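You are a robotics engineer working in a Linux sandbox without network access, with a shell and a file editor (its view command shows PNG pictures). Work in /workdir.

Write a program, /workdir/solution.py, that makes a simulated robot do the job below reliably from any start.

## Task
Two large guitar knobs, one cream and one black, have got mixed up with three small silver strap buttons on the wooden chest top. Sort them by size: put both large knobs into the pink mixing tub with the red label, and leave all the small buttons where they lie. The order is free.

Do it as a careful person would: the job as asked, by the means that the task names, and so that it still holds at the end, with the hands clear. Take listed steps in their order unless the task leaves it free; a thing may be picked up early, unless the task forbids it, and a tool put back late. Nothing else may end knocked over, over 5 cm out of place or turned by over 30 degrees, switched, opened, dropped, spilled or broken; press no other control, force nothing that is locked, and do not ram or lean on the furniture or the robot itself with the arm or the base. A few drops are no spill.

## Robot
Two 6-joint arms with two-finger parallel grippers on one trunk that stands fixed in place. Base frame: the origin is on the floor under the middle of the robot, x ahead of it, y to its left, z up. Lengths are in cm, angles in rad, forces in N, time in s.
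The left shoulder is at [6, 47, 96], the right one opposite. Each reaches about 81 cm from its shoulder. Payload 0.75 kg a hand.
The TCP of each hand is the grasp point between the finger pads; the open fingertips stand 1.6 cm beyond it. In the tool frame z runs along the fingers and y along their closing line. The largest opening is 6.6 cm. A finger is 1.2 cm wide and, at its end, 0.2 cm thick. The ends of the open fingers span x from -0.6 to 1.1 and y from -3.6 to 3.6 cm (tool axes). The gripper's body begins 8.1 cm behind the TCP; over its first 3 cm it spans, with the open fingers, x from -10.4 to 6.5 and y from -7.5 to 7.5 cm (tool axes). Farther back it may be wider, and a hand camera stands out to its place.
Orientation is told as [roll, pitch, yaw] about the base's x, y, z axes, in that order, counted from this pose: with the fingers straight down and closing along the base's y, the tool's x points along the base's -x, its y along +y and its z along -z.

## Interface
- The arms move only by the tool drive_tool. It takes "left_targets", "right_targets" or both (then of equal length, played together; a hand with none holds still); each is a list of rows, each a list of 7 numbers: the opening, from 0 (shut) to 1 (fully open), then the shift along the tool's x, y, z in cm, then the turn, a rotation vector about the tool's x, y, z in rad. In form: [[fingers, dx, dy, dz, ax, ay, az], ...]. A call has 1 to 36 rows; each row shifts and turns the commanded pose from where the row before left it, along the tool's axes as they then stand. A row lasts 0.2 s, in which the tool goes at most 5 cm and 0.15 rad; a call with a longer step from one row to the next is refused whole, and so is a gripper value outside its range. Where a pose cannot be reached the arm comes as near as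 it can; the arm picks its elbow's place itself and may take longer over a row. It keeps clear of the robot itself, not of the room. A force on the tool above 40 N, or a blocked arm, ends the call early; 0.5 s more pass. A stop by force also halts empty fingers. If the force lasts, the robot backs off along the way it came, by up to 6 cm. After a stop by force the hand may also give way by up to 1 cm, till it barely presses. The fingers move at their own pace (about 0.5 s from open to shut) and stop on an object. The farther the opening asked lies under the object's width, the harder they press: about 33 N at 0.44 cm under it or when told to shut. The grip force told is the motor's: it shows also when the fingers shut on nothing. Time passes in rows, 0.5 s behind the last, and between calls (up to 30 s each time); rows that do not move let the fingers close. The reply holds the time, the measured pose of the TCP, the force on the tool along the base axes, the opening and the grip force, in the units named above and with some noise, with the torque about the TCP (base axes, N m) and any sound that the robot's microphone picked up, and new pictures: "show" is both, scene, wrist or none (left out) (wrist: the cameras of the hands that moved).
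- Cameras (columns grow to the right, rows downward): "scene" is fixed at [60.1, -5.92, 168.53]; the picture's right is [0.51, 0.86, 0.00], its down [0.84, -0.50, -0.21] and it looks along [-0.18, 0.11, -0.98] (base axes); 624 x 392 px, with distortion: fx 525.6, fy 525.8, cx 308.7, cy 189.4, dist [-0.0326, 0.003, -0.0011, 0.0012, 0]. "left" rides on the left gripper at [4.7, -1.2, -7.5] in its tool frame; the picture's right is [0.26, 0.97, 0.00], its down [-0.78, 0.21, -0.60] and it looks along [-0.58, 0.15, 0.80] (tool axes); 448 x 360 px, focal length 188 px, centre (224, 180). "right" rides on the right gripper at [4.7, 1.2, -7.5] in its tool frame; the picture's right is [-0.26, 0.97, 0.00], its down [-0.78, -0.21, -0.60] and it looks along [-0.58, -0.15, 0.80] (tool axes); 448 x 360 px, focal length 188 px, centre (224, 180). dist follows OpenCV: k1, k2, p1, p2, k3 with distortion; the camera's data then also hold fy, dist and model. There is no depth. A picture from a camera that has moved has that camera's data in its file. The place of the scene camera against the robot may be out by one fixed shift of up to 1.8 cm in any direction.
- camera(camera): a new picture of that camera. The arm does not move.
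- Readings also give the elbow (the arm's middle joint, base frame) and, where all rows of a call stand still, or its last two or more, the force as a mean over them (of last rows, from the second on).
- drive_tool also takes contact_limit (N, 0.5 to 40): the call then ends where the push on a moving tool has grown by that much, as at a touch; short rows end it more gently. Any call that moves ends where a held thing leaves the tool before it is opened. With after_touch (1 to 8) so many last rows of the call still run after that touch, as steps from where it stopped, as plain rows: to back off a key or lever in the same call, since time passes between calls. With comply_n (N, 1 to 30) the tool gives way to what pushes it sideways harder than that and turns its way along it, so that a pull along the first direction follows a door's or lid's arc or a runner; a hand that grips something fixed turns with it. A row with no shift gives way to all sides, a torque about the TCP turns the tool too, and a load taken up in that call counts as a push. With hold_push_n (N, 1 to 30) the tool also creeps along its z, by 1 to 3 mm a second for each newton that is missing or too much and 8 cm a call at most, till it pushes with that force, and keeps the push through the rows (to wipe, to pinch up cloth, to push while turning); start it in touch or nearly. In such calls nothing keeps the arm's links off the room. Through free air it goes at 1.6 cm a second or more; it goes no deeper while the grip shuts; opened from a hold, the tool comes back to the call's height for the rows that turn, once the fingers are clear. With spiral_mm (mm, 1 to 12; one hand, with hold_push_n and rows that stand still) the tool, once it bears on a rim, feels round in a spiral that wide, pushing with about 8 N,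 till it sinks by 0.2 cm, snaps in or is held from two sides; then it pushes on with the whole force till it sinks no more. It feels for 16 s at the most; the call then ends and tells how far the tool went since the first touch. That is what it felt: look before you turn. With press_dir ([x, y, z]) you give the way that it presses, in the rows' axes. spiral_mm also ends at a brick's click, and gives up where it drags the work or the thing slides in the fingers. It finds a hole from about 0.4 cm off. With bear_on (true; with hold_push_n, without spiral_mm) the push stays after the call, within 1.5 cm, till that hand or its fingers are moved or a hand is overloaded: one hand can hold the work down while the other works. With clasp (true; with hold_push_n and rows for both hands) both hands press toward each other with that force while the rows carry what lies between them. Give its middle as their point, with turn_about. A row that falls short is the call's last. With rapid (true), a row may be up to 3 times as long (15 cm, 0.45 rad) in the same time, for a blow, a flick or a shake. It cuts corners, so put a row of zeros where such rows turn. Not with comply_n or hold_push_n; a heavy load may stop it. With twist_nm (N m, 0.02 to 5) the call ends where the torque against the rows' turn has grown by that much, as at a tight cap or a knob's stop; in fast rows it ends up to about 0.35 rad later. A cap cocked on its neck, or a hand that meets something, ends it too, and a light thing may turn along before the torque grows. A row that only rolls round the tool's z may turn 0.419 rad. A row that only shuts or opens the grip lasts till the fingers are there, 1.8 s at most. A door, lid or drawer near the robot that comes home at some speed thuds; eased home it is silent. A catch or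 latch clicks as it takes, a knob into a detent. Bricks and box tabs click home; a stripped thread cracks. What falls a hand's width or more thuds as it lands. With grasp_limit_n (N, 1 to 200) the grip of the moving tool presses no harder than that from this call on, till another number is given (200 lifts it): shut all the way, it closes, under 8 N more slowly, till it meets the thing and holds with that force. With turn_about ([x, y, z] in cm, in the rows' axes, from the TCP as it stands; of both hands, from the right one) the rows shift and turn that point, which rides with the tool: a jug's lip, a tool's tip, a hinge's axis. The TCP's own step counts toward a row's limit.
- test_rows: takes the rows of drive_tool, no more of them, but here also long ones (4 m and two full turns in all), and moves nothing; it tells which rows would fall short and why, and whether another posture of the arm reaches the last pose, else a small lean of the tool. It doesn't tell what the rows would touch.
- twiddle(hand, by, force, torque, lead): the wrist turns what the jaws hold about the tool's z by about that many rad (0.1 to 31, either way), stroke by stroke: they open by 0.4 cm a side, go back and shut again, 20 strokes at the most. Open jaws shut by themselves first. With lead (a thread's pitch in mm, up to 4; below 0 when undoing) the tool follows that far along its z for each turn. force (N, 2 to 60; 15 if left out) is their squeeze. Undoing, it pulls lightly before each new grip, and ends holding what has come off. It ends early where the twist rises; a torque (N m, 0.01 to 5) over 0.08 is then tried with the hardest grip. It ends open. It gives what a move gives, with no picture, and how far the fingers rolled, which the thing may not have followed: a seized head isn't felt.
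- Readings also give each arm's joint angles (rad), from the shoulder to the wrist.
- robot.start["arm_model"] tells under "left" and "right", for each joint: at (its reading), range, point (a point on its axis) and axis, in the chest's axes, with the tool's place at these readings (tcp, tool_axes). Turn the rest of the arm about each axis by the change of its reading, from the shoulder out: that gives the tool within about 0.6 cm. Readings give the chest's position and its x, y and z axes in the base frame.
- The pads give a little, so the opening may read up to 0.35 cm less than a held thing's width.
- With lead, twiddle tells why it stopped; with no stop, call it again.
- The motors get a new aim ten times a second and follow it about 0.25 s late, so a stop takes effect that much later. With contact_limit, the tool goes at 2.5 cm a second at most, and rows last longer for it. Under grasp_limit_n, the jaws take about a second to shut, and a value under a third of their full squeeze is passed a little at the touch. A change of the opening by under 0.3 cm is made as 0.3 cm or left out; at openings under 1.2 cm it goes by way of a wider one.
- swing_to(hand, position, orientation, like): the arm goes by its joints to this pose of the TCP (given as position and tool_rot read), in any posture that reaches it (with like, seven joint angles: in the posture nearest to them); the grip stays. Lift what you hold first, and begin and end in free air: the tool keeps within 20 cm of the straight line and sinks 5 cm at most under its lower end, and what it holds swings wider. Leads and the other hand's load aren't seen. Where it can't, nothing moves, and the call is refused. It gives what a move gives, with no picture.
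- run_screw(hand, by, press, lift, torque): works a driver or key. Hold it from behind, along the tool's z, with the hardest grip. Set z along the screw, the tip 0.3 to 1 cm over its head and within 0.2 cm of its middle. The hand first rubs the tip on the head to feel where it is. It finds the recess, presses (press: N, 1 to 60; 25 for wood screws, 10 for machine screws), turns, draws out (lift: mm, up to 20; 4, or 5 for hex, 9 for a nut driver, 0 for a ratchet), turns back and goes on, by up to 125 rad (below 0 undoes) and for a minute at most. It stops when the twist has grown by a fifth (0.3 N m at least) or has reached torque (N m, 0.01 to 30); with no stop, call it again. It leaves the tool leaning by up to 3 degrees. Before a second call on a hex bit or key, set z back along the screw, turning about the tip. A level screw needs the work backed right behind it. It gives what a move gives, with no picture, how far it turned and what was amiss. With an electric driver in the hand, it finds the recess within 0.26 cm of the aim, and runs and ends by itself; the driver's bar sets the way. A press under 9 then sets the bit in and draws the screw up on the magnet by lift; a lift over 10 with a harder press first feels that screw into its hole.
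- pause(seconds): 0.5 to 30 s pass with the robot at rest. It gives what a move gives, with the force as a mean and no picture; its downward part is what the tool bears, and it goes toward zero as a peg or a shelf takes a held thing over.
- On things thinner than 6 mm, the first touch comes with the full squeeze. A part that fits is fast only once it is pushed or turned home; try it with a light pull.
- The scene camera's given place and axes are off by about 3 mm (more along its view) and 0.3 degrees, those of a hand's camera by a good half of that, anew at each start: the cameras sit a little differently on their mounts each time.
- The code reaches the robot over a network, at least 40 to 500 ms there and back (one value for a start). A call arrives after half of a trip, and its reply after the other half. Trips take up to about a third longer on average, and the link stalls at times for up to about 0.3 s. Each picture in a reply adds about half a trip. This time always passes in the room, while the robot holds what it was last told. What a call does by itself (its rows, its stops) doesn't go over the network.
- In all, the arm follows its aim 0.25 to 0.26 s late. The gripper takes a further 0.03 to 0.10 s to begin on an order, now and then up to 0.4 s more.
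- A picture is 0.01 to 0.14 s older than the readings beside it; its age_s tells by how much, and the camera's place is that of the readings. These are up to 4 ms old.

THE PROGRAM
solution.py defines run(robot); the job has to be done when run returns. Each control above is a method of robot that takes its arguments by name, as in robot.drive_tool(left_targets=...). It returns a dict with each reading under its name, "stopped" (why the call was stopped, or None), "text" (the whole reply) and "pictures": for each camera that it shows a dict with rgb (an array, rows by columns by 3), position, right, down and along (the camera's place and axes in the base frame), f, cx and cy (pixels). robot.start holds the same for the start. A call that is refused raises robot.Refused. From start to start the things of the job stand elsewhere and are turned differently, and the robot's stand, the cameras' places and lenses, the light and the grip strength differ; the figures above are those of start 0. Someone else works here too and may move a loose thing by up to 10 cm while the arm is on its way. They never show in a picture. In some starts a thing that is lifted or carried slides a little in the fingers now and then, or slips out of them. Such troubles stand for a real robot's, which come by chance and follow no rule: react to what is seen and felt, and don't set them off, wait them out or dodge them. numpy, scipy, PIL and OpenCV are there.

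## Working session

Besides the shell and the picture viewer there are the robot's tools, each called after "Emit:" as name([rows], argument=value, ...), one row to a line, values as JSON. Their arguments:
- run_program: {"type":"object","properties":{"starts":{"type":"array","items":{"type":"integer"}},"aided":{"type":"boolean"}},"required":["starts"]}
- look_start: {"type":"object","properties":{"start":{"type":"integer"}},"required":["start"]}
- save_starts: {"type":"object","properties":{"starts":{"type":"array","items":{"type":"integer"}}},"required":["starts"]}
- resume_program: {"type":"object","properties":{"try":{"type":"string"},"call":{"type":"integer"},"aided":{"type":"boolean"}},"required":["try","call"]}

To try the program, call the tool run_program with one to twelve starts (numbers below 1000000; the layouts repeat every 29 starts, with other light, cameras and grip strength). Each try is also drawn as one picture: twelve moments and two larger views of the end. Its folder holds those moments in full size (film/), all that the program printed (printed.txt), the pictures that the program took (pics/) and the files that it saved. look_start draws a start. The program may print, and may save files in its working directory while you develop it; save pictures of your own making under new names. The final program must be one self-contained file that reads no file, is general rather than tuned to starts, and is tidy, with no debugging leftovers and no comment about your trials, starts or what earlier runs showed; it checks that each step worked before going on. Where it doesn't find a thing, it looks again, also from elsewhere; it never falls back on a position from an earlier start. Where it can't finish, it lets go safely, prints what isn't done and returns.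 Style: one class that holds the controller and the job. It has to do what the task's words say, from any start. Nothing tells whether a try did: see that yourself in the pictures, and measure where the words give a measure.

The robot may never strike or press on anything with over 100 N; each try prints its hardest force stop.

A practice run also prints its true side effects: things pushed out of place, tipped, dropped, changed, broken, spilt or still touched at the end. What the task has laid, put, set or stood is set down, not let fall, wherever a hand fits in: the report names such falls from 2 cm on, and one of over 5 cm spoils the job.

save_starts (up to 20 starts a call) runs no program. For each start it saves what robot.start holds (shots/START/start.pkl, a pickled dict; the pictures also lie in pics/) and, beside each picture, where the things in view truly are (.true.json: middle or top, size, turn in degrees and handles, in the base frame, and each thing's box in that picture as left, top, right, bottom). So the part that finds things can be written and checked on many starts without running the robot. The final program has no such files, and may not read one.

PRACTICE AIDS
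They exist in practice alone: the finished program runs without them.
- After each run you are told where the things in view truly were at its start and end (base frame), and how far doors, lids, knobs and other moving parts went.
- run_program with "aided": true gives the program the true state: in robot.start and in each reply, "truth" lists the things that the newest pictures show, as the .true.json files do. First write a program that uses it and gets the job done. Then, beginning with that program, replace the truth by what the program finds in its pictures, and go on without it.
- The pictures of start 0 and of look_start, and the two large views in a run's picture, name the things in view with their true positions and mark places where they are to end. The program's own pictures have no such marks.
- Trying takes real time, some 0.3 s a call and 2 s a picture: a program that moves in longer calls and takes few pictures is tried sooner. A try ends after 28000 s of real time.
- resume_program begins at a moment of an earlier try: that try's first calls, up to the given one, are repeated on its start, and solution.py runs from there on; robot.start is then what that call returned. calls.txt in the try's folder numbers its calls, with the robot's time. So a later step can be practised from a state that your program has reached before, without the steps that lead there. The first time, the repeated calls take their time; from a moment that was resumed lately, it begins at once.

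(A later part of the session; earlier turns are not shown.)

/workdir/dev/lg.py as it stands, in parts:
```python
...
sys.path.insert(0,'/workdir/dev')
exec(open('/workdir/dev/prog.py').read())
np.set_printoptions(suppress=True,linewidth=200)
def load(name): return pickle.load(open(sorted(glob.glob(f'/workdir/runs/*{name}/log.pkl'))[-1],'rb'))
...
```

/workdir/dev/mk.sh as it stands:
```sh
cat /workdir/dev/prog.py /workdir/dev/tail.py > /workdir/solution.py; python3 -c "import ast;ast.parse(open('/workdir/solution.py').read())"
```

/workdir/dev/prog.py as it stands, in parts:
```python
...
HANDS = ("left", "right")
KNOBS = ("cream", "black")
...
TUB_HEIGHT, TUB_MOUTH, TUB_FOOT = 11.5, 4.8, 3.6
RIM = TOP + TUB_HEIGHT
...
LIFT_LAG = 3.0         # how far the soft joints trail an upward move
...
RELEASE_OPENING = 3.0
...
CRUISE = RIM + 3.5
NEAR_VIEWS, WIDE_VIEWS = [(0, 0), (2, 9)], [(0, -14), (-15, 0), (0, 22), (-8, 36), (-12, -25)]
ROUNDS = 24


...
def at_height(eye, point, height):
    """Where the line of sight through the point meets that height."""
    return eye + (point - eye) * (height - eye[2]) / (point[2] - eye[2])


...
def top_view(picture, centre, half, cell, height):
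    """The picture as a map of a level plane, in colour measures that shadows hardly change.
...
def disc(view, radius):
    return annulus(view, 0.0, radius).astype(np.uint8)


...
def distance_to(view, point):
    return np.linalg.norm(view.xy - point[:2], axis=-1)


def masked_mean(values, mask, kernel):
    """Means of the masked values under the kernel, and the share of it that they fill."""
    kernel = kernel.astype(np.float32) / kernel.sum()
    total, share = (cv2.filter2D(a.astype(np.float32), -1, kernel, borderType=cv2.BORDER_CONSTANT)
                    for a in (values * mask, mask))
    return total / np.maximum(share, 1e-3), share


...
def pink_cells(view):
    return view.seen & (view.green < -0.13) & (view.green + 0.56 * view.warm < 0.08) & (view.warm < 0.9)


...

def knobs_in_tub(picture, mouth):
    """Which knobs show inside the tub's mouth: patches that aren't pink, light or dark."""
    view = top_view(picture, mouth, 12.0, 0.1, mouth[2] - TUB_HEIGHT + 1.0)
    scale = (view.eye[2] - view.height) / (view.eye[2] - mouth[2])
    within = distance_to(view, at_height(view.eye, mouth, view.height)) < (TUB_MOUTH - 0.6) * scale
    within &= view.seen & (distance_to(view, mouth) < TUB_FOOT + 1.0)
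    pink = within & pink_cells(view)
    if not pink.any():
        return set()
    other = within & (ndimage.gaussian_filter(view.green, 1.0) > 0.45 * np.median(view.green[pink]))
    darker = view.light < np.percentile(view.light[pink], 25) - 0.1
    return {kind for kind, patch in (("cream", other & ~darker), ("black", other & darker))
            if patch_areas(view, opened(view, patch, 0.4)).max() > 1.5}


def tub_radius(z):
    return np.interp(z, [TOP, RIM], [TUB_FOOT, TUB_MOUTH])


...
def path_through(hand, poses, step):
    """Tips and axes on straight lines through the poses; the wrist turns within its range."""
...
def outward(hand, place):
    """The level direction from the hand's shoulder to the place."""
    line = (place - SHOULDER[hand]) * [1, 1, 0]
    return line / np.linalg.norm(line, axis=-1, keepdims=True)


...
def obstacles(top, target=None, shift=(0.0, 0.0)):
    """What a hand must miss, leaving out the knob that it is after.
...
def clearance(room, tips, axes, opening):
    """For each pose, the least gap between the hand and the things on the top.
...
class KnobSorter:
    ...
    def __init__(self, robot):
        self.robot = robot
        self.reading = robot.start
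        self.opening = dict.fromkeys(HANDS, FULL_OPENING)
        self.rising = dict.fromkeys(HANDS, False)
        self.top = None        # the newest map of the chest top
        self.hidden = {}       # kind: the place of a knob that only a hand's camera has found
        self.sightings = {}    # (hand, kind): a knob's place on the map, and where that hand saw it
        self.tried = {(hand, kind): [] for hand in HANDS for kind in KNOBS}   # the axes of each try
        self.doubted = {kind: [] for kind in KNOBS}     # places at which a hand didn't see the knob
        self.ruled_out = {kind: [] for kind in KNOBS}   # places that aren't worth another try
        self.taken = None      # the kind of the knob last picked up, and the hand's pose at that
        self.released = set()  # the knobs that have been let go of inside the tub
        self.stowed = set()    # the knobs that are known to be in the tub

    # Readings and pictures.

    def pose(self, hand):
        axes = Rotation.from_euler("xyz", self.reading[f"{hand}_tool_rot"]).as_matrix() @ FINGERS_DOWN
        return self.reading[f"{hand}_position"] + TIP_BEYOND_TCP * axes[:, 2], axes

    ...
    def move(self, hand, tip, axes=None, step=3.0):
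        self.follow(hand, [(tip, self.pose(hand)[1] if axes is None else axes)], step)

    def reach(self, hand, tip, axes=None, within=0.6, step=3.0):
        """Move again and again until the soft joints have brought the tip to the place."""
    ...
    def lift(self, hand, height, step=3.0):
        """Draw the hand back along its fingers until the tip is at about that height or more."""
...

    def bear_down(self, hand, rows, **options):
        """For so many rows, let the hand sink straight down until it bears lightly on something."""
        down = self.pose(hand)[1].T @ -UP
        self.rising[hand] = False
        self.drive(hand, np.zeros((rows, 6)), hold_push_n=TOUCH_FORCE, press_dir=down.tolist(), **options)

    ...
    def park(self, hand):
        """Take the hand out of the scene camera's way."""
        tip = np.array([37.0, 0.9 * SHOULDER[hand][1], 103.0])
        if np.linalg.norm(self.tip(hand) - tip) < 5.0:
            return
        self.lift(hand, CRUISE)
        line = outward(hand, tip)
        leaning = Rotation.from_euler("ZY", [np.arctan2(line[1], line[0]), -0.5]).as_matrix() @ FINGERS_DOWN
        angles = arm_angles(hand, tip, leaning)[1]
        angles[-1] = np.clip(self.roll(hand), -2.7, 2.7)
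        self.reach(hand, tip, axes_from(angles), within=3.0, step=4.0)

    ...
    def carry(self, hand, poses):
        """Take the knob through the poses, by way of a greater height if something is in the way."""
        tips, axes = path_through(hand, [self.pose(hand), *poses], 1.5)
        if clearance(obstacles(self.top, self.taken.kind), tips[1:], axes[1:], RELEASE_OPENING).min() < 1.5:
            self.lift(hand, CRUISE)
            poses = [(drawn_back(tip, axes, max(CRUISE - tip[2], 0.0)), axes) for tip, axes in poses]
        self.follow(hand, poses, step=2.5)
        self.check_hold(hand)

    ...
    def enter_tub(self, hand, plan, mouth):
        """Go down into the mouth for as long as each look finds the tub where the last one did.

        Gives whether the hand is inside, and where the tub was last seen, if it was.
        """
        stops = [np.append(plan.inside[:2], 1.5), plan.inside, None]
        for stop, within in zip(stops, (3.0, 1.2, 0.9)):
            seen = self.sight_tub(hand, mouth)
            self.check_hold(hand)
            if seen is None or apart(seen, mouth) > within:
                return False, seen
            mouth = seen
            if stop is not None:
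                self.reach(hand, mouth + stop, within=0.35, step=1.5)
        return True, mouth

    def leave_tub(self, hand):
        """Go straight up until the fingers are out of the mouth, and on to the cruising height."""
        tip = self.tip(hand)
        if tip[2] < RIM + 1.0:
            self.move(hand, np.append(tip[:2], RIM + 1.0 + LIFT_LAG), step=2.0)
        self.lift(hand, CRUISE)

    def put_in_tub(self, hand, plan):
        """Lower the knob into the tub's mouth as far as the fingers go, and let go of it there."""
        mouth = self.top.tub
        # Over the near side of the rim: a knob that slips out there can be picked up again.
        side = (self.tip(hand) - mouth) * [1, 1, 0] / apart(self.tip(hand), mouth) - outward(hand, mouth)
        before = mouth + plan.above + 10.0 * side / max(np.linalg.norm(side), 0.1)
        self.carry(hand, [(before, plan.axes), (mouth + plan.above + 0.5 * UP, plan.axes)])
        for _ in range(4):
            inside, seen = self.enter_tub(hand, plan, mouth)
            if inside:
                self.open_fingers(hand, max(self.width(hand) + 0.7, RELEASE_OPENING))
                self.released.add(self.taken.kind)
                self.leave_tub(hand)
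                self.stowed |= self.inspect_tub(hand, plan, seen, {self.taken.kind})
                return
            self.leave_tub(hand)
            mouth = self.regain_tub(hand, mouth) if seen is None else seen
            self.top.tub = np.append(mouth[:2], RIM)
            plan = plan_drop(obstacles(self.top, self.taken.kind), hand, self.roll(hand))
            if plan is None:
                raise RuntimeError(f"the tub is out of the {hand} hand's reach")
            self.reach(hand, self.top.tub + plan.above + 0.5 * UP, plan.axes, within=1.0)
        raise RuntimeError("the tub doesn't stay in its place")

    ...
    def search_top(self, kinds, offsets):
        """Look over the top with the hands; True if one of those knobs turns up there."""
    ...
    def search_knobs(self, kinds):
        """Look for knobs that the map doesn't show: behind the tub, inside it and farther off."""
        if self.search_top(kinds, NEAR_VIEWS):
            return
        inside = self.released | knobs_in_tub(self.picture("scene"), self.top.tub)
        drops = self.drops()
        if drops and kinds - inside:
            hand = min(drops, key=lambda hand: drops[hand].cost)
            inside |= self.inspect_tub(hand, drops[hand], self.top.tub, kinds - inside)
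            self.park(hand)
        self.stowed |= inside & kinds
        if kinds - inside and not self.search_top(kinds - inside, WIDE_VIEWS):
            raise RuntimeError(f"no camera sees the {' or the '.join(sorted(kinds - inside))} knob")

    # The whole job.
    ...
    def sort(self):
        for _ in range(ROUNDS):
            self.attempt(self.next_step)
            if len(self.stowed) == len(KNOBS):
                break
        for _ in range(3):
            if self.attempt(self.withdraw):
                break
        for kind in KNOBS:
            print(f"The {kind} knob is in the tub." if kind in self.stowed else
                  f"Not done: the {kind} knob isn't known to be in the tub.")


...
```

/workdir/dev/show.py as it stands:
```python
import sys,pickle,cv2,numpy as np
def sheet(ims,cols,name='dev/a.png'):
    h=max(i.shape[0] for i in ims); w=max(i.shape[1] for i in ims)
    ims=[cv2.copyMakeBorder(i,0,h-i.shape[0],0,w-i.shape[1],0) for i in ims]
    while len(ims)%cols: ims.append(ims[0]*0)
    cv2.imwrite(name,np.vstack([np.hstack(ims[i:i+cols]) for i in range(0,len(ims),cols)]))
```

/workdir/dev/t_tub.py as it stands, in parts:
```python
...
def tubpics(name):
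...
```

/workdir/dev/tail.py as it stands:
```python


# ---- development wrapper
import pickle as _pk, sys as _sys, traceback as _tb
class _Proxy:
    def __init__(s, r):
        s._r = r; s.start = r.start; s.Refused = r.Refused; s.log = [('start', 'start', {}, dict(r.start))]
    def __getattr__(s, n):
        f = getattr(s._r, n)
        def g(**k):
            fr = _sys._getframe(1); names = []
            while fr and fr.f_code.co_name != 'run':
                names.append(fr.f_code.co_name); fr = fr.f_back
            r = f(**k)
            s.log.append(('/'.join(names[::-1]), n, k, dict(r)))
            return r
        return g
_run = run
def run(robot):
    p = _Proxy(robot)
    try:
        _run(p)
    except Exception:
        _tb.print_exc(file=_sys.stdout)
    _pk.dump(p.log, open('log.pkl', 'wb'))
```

View /workdir/dev/a.png

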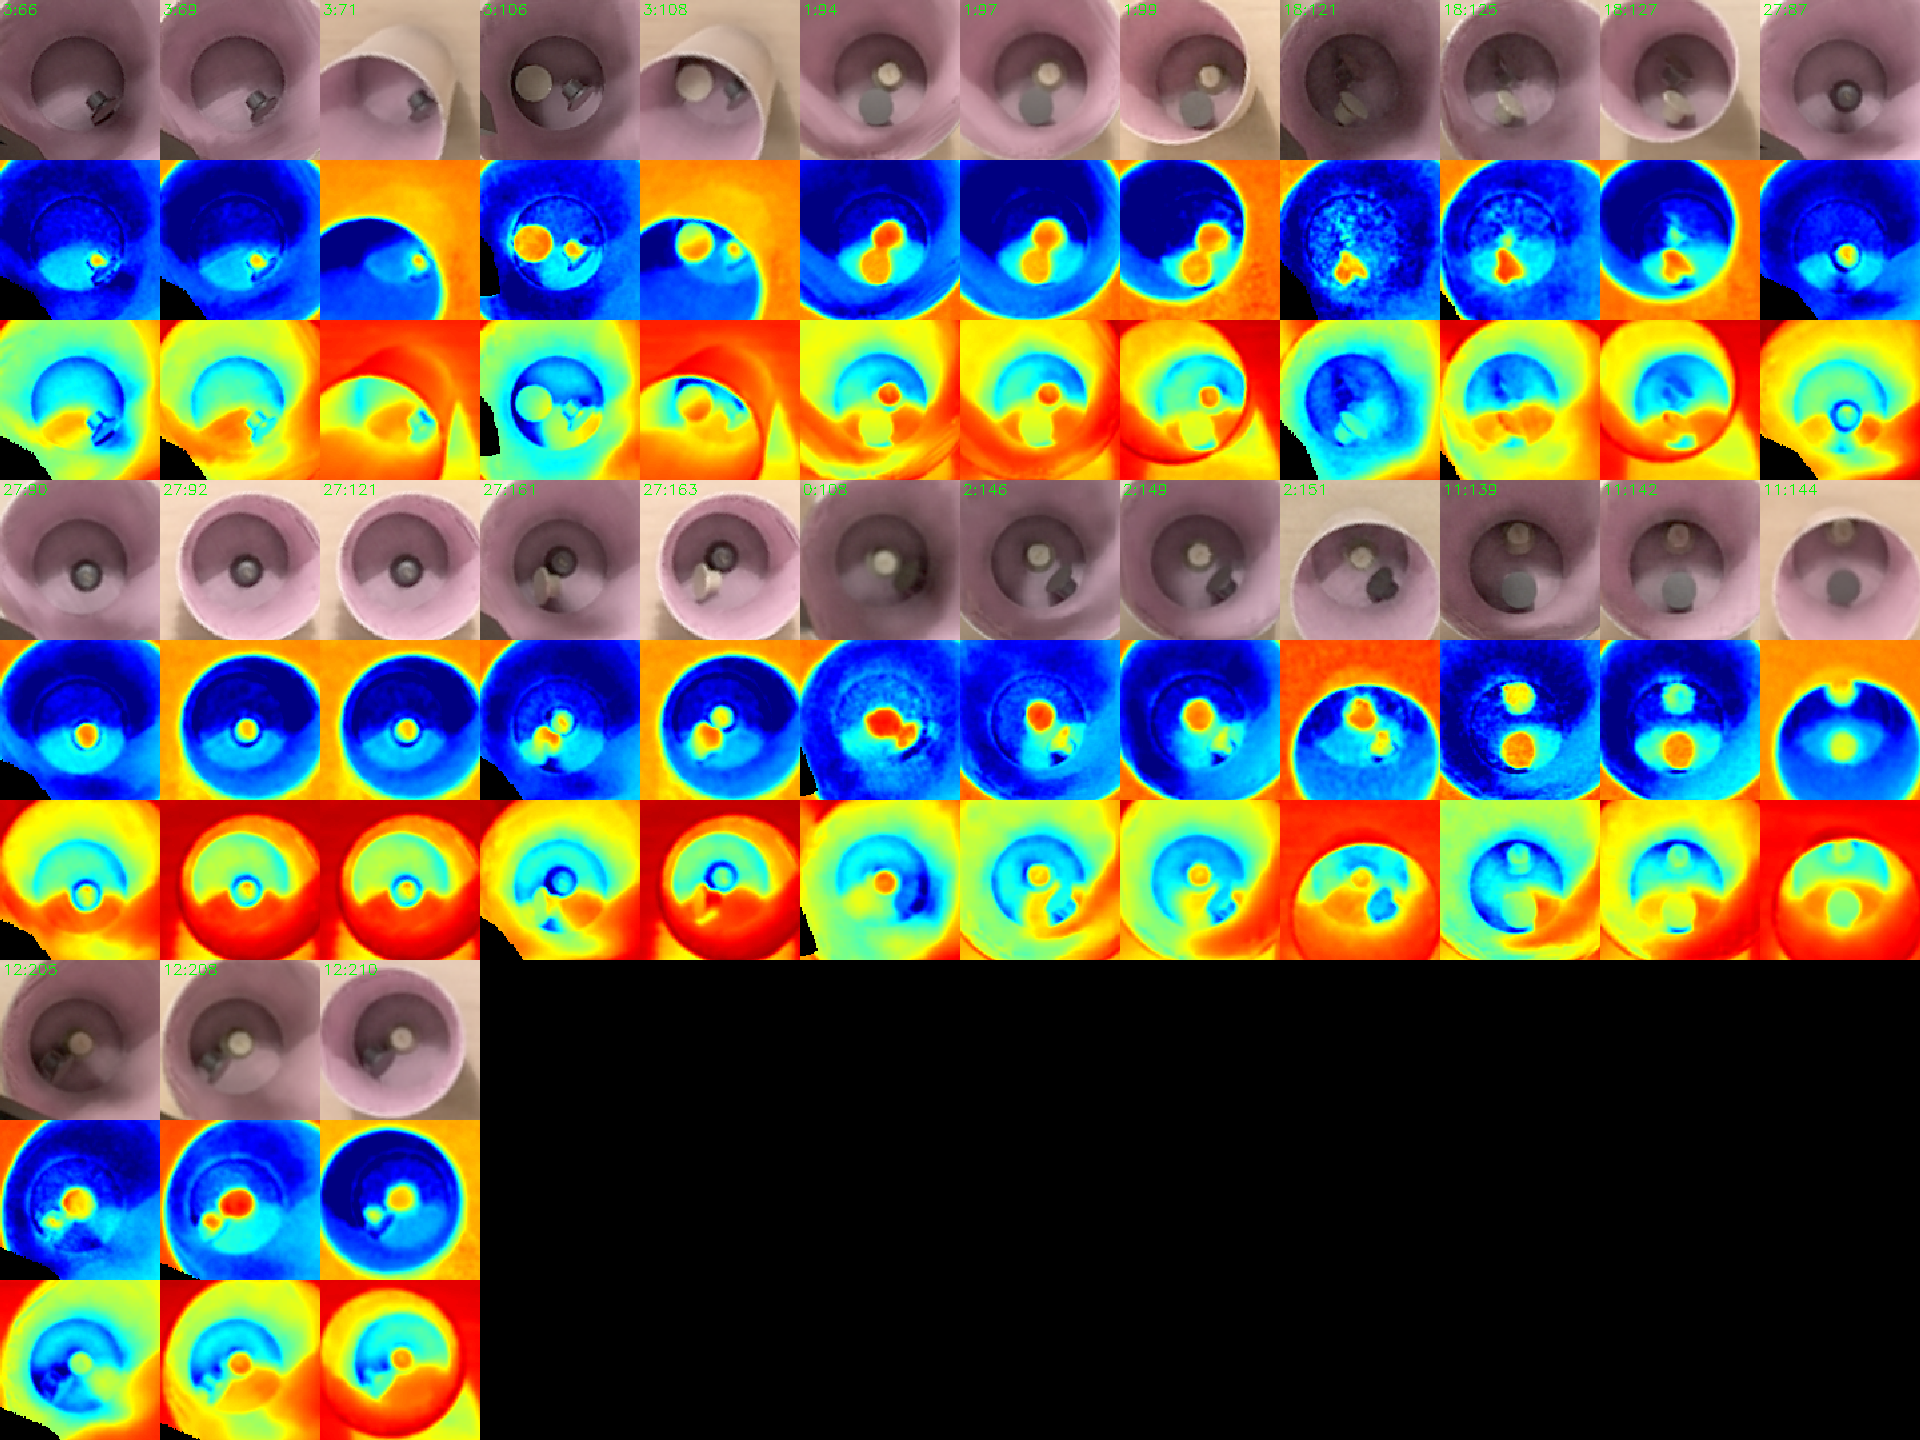

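```bash
cd /workdir; cat > dev/mktub.py <<'E'
import sys;sys.path.insert(0,'/workdir/dev')
from t_tub import *
import os
out=[]
for f in sorted(glob.glob('/workdir/runs/*/log.pkl')):
    name=f.split('/')[-2]
    if name<'009': continue
    L=pickle.load(open(f,'rb'))
    if 'truth' not in L[0][3]: continue
    for i,h,p,m,ins in tubpics(name):
        T={t['name'].split()[0]:np.array(t['centre']) for t in L[i][3].get('truth',[]) if t['name'] in('cream volume knob','black volume knob','stained mixing tub')}
        unk={k for k in KNOBS if k not in T}
        out.append((name,i,h,p,m,ins,unk))
pickle.dump(out,open('/workdir/data/tub.pk','wb')); print(len(out))
E
python3 dev/mktub.py; cat > dev/t_tub2.py <<'E'
import sys;sys.path.insert(0,'/workdir/dev')
from lg import *
D=pickle.load(open('/workdir/data/tub.pk','rb'))
def meas(picture,mouth):
    view = top_view(picture, mouth, 6.0, 0.1, mouth[2] - TUB_HEIGHT + 1.0)
    scale = (view.eye[2] - view.height) / (view.eye[2] - mouth[2])
    within = distance_to(view, at_height(view.eye, mouth, view.height)) < (TUB_MOUTH - 0.6) * scale
    within &= view.seen & (distance_to(view, mouth) < TUB_FOOT + 1.0)
    g,share=masked_mean(view.green,within,disc(view,0.35)); w,_=masked_mean(view.warm,within,disc(view,0.35))
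    ok=within&(share>.9)
    if ok.sum()<100: return None
    g0,w0=np.median(g[ok]),np.median(w[ok])
    return view,ok,g,w,g0,w0
if __name__=='__main__':
  import collections
  R=collections.defaultdict(list)
  for name,i,h,p,m,ins,unk in D:
    M=meas(p,m)
    if M is None: continue
    view,ok,g,w,g0,w0=M
    rel=1-g/g0
    o=ok&(rel>.55)
    # extremes of warmth among the not-pink cells
    R[''.join(sorted(k[0] for k in ins))+'?'*len(unk)].append((name,i,h[0],g0,w0,rel[ok].max(),(w-w0)[o].min() if o.any() else np.nan,(w-w0)[o].max() if o.any() else np.nan))
  for k,v in R.items():
    print(k,len(v))
    if k=='':
        a=np.array([x[3:] for x in v]); print(np.nanpercentile(a,[0,50,90,100],axis=0).round(2)); v=sorted(v,key=lambda x:-x[5])[:5]
    for x in v: print('  ',*x[:3],np.round(x[3:],2))
E
python3 dev/t_tub2.py
```

```text
209
 150
[[-0.4   0.25  0.13   nan   nan]
 [-0.31  0.33  0.22   nan   nan]
 [-0.28  0.44  0.44   nan   nan]
 [-0.28  0.56  0.47   nan   nan]]
   011_start0 31 s [-0.38  0.44  0.47   nan   nan]
   011_start0 330 s [-0.38  0.44  0.46   nan   nan]
   011_start0 266 s [-0.38  0.44  0.46   nan   nan]
   011_start0 216 s [-0.38  0.44  0.46   nan   nan]
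   011_start0 3 s [-0.38  0.44  0.46   nan   nan]
?? 4
   011_start12 218 s [-0.4   0.4   0.39   nan   nan]
   011_start12 246 s [-0.4   0.4   0.38   nan   nan]
   011_start12 337 s [-0.4   0.4   0.38   nan   nan]
   011_start12 366 s [-0.4   0.4   0.38   nan   nan]
c 24
   012_start1 36 r [-0.3   0.43  1.11 -0.11  0.16]
   012_start1 38 s [-0.36  0.57  0.99 -0.14  0.18]
   012_start1 60 s [-0.35  0.57  0.97 -0.12  0.18]
   012_start18 41 r [-0.31  0.4   0.75 -0.05  0.08]
   012_start18 45 r [-0.3   0.36  1.08 -0.11  0.07]
   012_start18 47 s [-0.36  0.46  0.94 -0.11  0.02]
   012_start18 76 s [-0.36  0.46  0.93 -0.12  0.03]
   013_start0 44 r [-0.28  0.4   1.07 -0.14  0.07]
   013_start0 46 s [-0.33  0.45  1.02 -0.12  0.13]
   013_start0 75 s [-0.33  0.45  1.04 -0.12  0.13]
   013_start11 51 r [-0.34  0.43  0.91  0.04  0.15]
   013_start11 53 s [-0.3   0.33  0.71  0.19  0.26]
   013_start11 76 s [-0.3   0.33  0.69  0.19  0.25]
   013_start11 105 s [-0.3   0.33  0.69  0.2   0.26]
   013_start12 59 r [-0.26  0.52  0.88 -0.03  0.18]
   013_start12 61 s [-0.33  0.4   0.85 -0.02  0.1 ]
   013_start12 89 s [-0.33  0.41  0.85 -0.03  0.09]
   013_start12 110 s [-0.33  0.4   0.86 -0.02  0.09]
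   013_start12 133 s [-0.33  0.41  0.84 -0.02  0.1 ]
   013_start12 168 s [-0.33  0.4   0.84 -0.02  0.09]
   013_start2 59 r [-0.3   0.35  1.07 -0.07  0.08]
   013_start2 61 s [-0.25  0.26  0.96  0.03  0.27]
   013_start2 83 s [-0.25  0.26  0.96  0.04  0.34]
   013_start2 112 s [-0.25  0.26  0.98  0.05  0.29]
bc 24
   012_start1 94 r [-0.3   0.42  1.05 -0.3   0.14]
   012_start1 97 r [-0.28  0.42  0.97 -0.29  0.11]
   012_start1 99 s [-0.34  0.57  0.97 -0.37  0.18]
   012_start18 121 r [-0.3   0.43  0.95 -0.12  0.03]
   012_start18 125 r [-0.29  0.35  1.06 -0.11  0.04]
   012_start18 127 s [-0.33  0.46  1.   -0.2   0.01]
   012_start18 135 s [-0.33  0.46  1.   -0.2   0.02]
   012_start18 146 s [-0.33  0.46  1.   -0.2   0.02]
   012_start18 151 s [-0.33  0.46  1.   -0.21  0.02]
   012_start18 161 s [-0.33  0.47  1.   -0.2   0.01]
   012_start27 161 r [-0.32  0.38  0.94 -0.15  0.06]
   012_start27 163 s [-0.31  0.37  0.98 -0.16  0.03]
   012_start3 106 r [-0.29  0.4   0.96 -0.31  0.07]
   012_start3 108 s [-0.26  0.27  0.9  -0.17  0.18]
   013_start0 108 r [-0.27  0.4   1.14 -0.16  0.08]
   013_start11 139 r [-0.31  0.42  0.94 -0.35  0.19]
   013_start11 142 r [-0.28  0.39  0.92 -0.32 -0.22]
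   013_start11 144 s [-0.28  0.32  0.69 -0.15  0.26]
   013_start12 205 r [-0.31  0.53  0.96 -0.2   0.21]
   013_start12 208 r [-0.27  0.5   1.14 -0.3   0.16]
   013_start12 210 s [-0.31  0.4   0.86 -0.25  0.11]
   013_start2 146 r [-0.3   0.35  1.07 -0.22  0.09]
   013_start2 149 r [-0.32  0.36  0.95 -0.21  0.11]
   013_start2 151 s [-0.24  0.24  0.96 -0.07  0.27]
b 7
   012_start27 87 r [-0.33  0.37  0.82 -0.23 -0.09]
   012_start27 90 r [-0.34  0.37  0.95 -0.29 -0.14]
   012_start27 92 s [-0.35  0.37  0.86 -0.26 -0.12]
   012_start27 121 s [-0.35  0.37  0.85 -0.26 -0.13]
   012_start3 66 r [-0.34  0.39  0.81 -0.3  -0.18]
   012_start3 69 r [-0.36  0.38  0.82 -0.3  -0.18]
   012_start3 71 s [-0.29  0.26  0.76 -0.17 -0.11]
numpy/lib/_nanfunctions_impl.py:1617: RuntimeWarning: All-NaN slice encountered
  return fnb._ureduce(a,
```

```bash
cd /workdir; cat > dev/t_tub3.py <<'E'
from t_tub2 import *
import collections
R=collections.defaultdict(list)
for name,i,h,p,m,ins,unk in D:
    M=meas(p,m)
    if M is None or not ins: continue
    view,ok,g,w,g0,w0=M
    rel=np.where(ok,1-g/g0,0).astype('f')
    pk=(rel>=cv2.dilate(rel,disc(view,.6)))&(rel>.5)
    R[''.join(sorted(k[0] for k in ins))].append(f"{name[9:]}:{i}{h[0]} "+' '.join(f'{a:.2f}/{b:+.2f}' for a,b in sorted(zip(rel[pk],((w-w0)/(g-g0))[pk]))))
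for k,v in R.items(): print(k); print(' | '.join(v))
E
cd dev; python3 t_tub3.py
```

```text
c
1:36r 1.11/-0.02 | 1:38s 0.99/-0.07 | 1:60s 0.97/-0.09 | 18:41r 0.75/+0.08 | 18:45r 1.08/-0.13 | 18:47s 0.94/-0.26 | 18:76s 0.93/-0.27 | 0:44r 1.07/-0.20 | 0:46s 1.02/-0.14 | 0:75s 1.04/-0.19 | 11:51r 0.91/+0.40 | 11:53s 0.71/+1.19 | 11:76s 0.69/+1.15 | 11:105s 0.69/+1.16 | 12:59r 0.88/+0.51 | 12:61s 0.85/+0.07 | 12:89s 0.85/+0.04 | 12:110s 0.86/+0.06 | 12:133s 0.84/+0.02 | 12:168s 0.84/+0.07 | 2:59r 1.07/+0.00 | 2:61s 0.96/+0.60 | 2:83s 0.96/+0.52 | 2:112s 0.98/+0.64
bc
1:94r 0.89/-1.14 1.05/+0.02 | 1:97r 0.86/-1.16 0.97/-0.02 | 1:99s 0.91/-1.16 0.91/-1.16 0.97/-0.09 | 18:121r 0.95/-0.15 | 18:125r 1.06/-0.02 | 18:127s 0.52/-0.53 1.00/-0.28 | 18:135s 1.00/-0.27 | 18:146s 1.00/-0.29 | 18:151s 1.00/-0.29 | 18:161s 1.00/-0.31 | 27:161r 0.77/-0.19 0.94/-0.09 | 27:163s 0.75/-0.45 0.98/-0.28 | 3:106r 0.85/-1.24 0.96/-0.08 | 3:108s 0.73/-0.89 0.90/+0.32 | 0:108r 1.14/-0.20 | 11:139r 0.77/+0.25 0.79/+0.26 0.94/-1.13 0.94/-1.17 | 11:142r 0.52/+0.68 0.91/-1.25 0.92/-1.23 | 11:144s 0.67/-0.73 0.69/+1.32 | 12:205r 0.69/-0.91 0.96/+0.59 | 12:208r 0.92/-1.20 1.13/-0.08 1.14/-0.18 | 12:210s 0.63/-1.27 0.86/-0.03 | 2:146r 0.75/-0.61 1.07/+0.02 | 2:149r 0.68/-0.55 0.95/+0.05 | 2:151s 0.75/-0.11 0.96/+0.40
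b
27:87r 0.82/-0.66 | 27:90r 0.95/-0.53 | 27:92s 0.86/-0.79 | 27:121s 0.85/-0.80 | 3:66r 0.81/-1.09 | 3:69r 0.82/-1.03 | 3:71s 0.76/-0.76/workdir/dev/t_tub3.py:10: RuntimeWarning: divide by zero encountered in divide
  R[''.join(sorted(k[0] for k in ins))].append(f"{name[9:]}:{i}{h[0]} "+' '.join(f'{a:.2f}/{b:+.2f}' for a,b in sorted(zip(rel[pk],((w-w0)/(g-g0))[pk]))))
```

```bash
cd /workdir; python3 - <<'E'
s=open('dev/prog.py').read()
a=s.index('def knobs_in_tub'); b=s.index('def tub_radius')
s=s[:a]+'''def knobs_in_tub(picture, mouth):
    """Which knobs show inside the tub's mouth: spots that aren't pink, but yellowish or grey."""
    view = top_view(picture, mouth, 6.0, 0.1, mouth[2] - TUB_HEIGHT + 1.0)
    scale = (view.eye[2] - view.height) / (view.eye[2] - mouth[2])
    within = distance_to(view, at_height(view.eye, mouth, view.height)) < (TUB_MOUTH - 0.6) * scale
    within &= view.seen & (distance_to(view, mouth) < TUB_FOOT + 1.0)
    (green, share), (warm, _) = (masked_mean(a, within, disc(view, 0.35)) for a in (view.green, view.warm))
    within &= share > 0.9
    if (within & pink_cells(view)).sum() * view.cell ** 2 < 10:
        return set()
    pink = np.median(green[within])
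    green, warm = (green - pink) * within, warm - np.median(warm[within])
    spots = (green == cv2.dilate(green, disc(view, 0.6))) & (green > 0.6 * abs(pink))
    return {"cream" if hue > -0.42 else "black" for hue in warm[spots] / green[spots]}


'''+s[b:]
open('dev/prog.py','w').write(s)
E
cat > dev/t_tub4.py <<'E'
from t_tub2 import *
import collections
C=collections.Counter()
for name,i,h,p,m,ins,unk in D:
    C[(''.join(sorted(k[0] for k in ins))+'?'*len(unk),''.join(sorted(k[0] for k in knobs_in_tub(p,m))))]+=1
print(C)
E
cd dev; python3 t_tub4.py
```

```text
Counter({('', ''): 150, ('c', 'c'): 24, ('bc', 'bc'): 13, ('bc', 'c'): 10, ('b', 'b'): 7, ('??', ''): 4, ('bc', 'b'): 1})
```

```bash
cd /workdir; python3 - <<'E'
s=open('dev/prog.py').read()
def rep(a,b,n=1):
    global s
    assert s.count(a)==n,(a,s.count(a))
    s=s.replace(a,b)
a=s.index('    def leave_tub(self, hand):'); b=s.index('    def put_in_tub(')
s=s[:a]+s[b:]
rep('self.leave_tub(hand)','self.rise(hand)',2)
rep('''    def bear_down(self, hand, rows, **options):''','''    def rise(self, hand):
        """Bring the hand to the cruising height; out of the tub's mouth it goes straight up."""
        tip = self.tip(hand)
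        if self.in_mouth[hand]:
            self.move(hand, np.append(tip[:2], max(tip[2], RIM + 1.0 + LIFT_LAG)), step=2.0)
            self.in_mouth[hand] = False
        self.lift(hand, CRUISE)

    def bear_down(self, hand, rows, **options):''')
rep('''        self.lift(hand, CRUISE)
        line = outward(hand, tip)''','''        self.rise(hand)
        line = outward(hand, tip)''')
rep('''        self.rising = dict.fromkeys(HANDS, False)
''','''        self.rising = dict.fromkeys(HANDS, False)
        self.in_mouth = dict.fromkeys(HANDS, False)
''')
rep('''            if stop is not None:
                self.reach(''','''            if stop is not None:
                self.in_mouth[hand] = True
                self.reach(''')
rep('''        tips, axes = path_through(hand, [self.pose(hand), *poses], 1.5)
        if clearance(obstacles(self.top, self.taken.kind), tips[1:], axes[1:], RELEASE_OPENING).min() < 1.5:
            self.lift(hand, CRUISE)
''','''        tips, axes = path_through(hand, [self.pose(hand), *poses], 1.5)
        gaps = clearance(obstacles(self.top, self.taken.kind), tips[1:], axes[1:], RELEASE_OPENING)
        if self.in_mouth[hand] or gaps.min() < 1.5:
            self.rise(hand)
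''')
rep('''        if kinds - inside and not self.search_top(kinds - inside, WIDE_VIEWS):
''','''        if kinds - inside and not self.search_top(kinds - inside, WIDE_VIEWS):
            self.vain_searches += 1
''')
rep('''        self.stowed = set()    # the knobs that are known to be in the tub
''','''        self.stowed = set()    # the knobs that are known to be in the tub
        self.vain_searches = 0
''')
rep("if len(self.stowed) == len(KNOBS):\n                break","if len(self.stowed) == len(KNOBS) or self.vain_searches == SEARCHES:\n                break")
rep("ROUNDS = 24\n","ROUNDS, SEARCHES = 30, 3\n")
open('dev/prog.py','w').write(s)
E
sh dev/mk.sh
```

```text
(no output)
```

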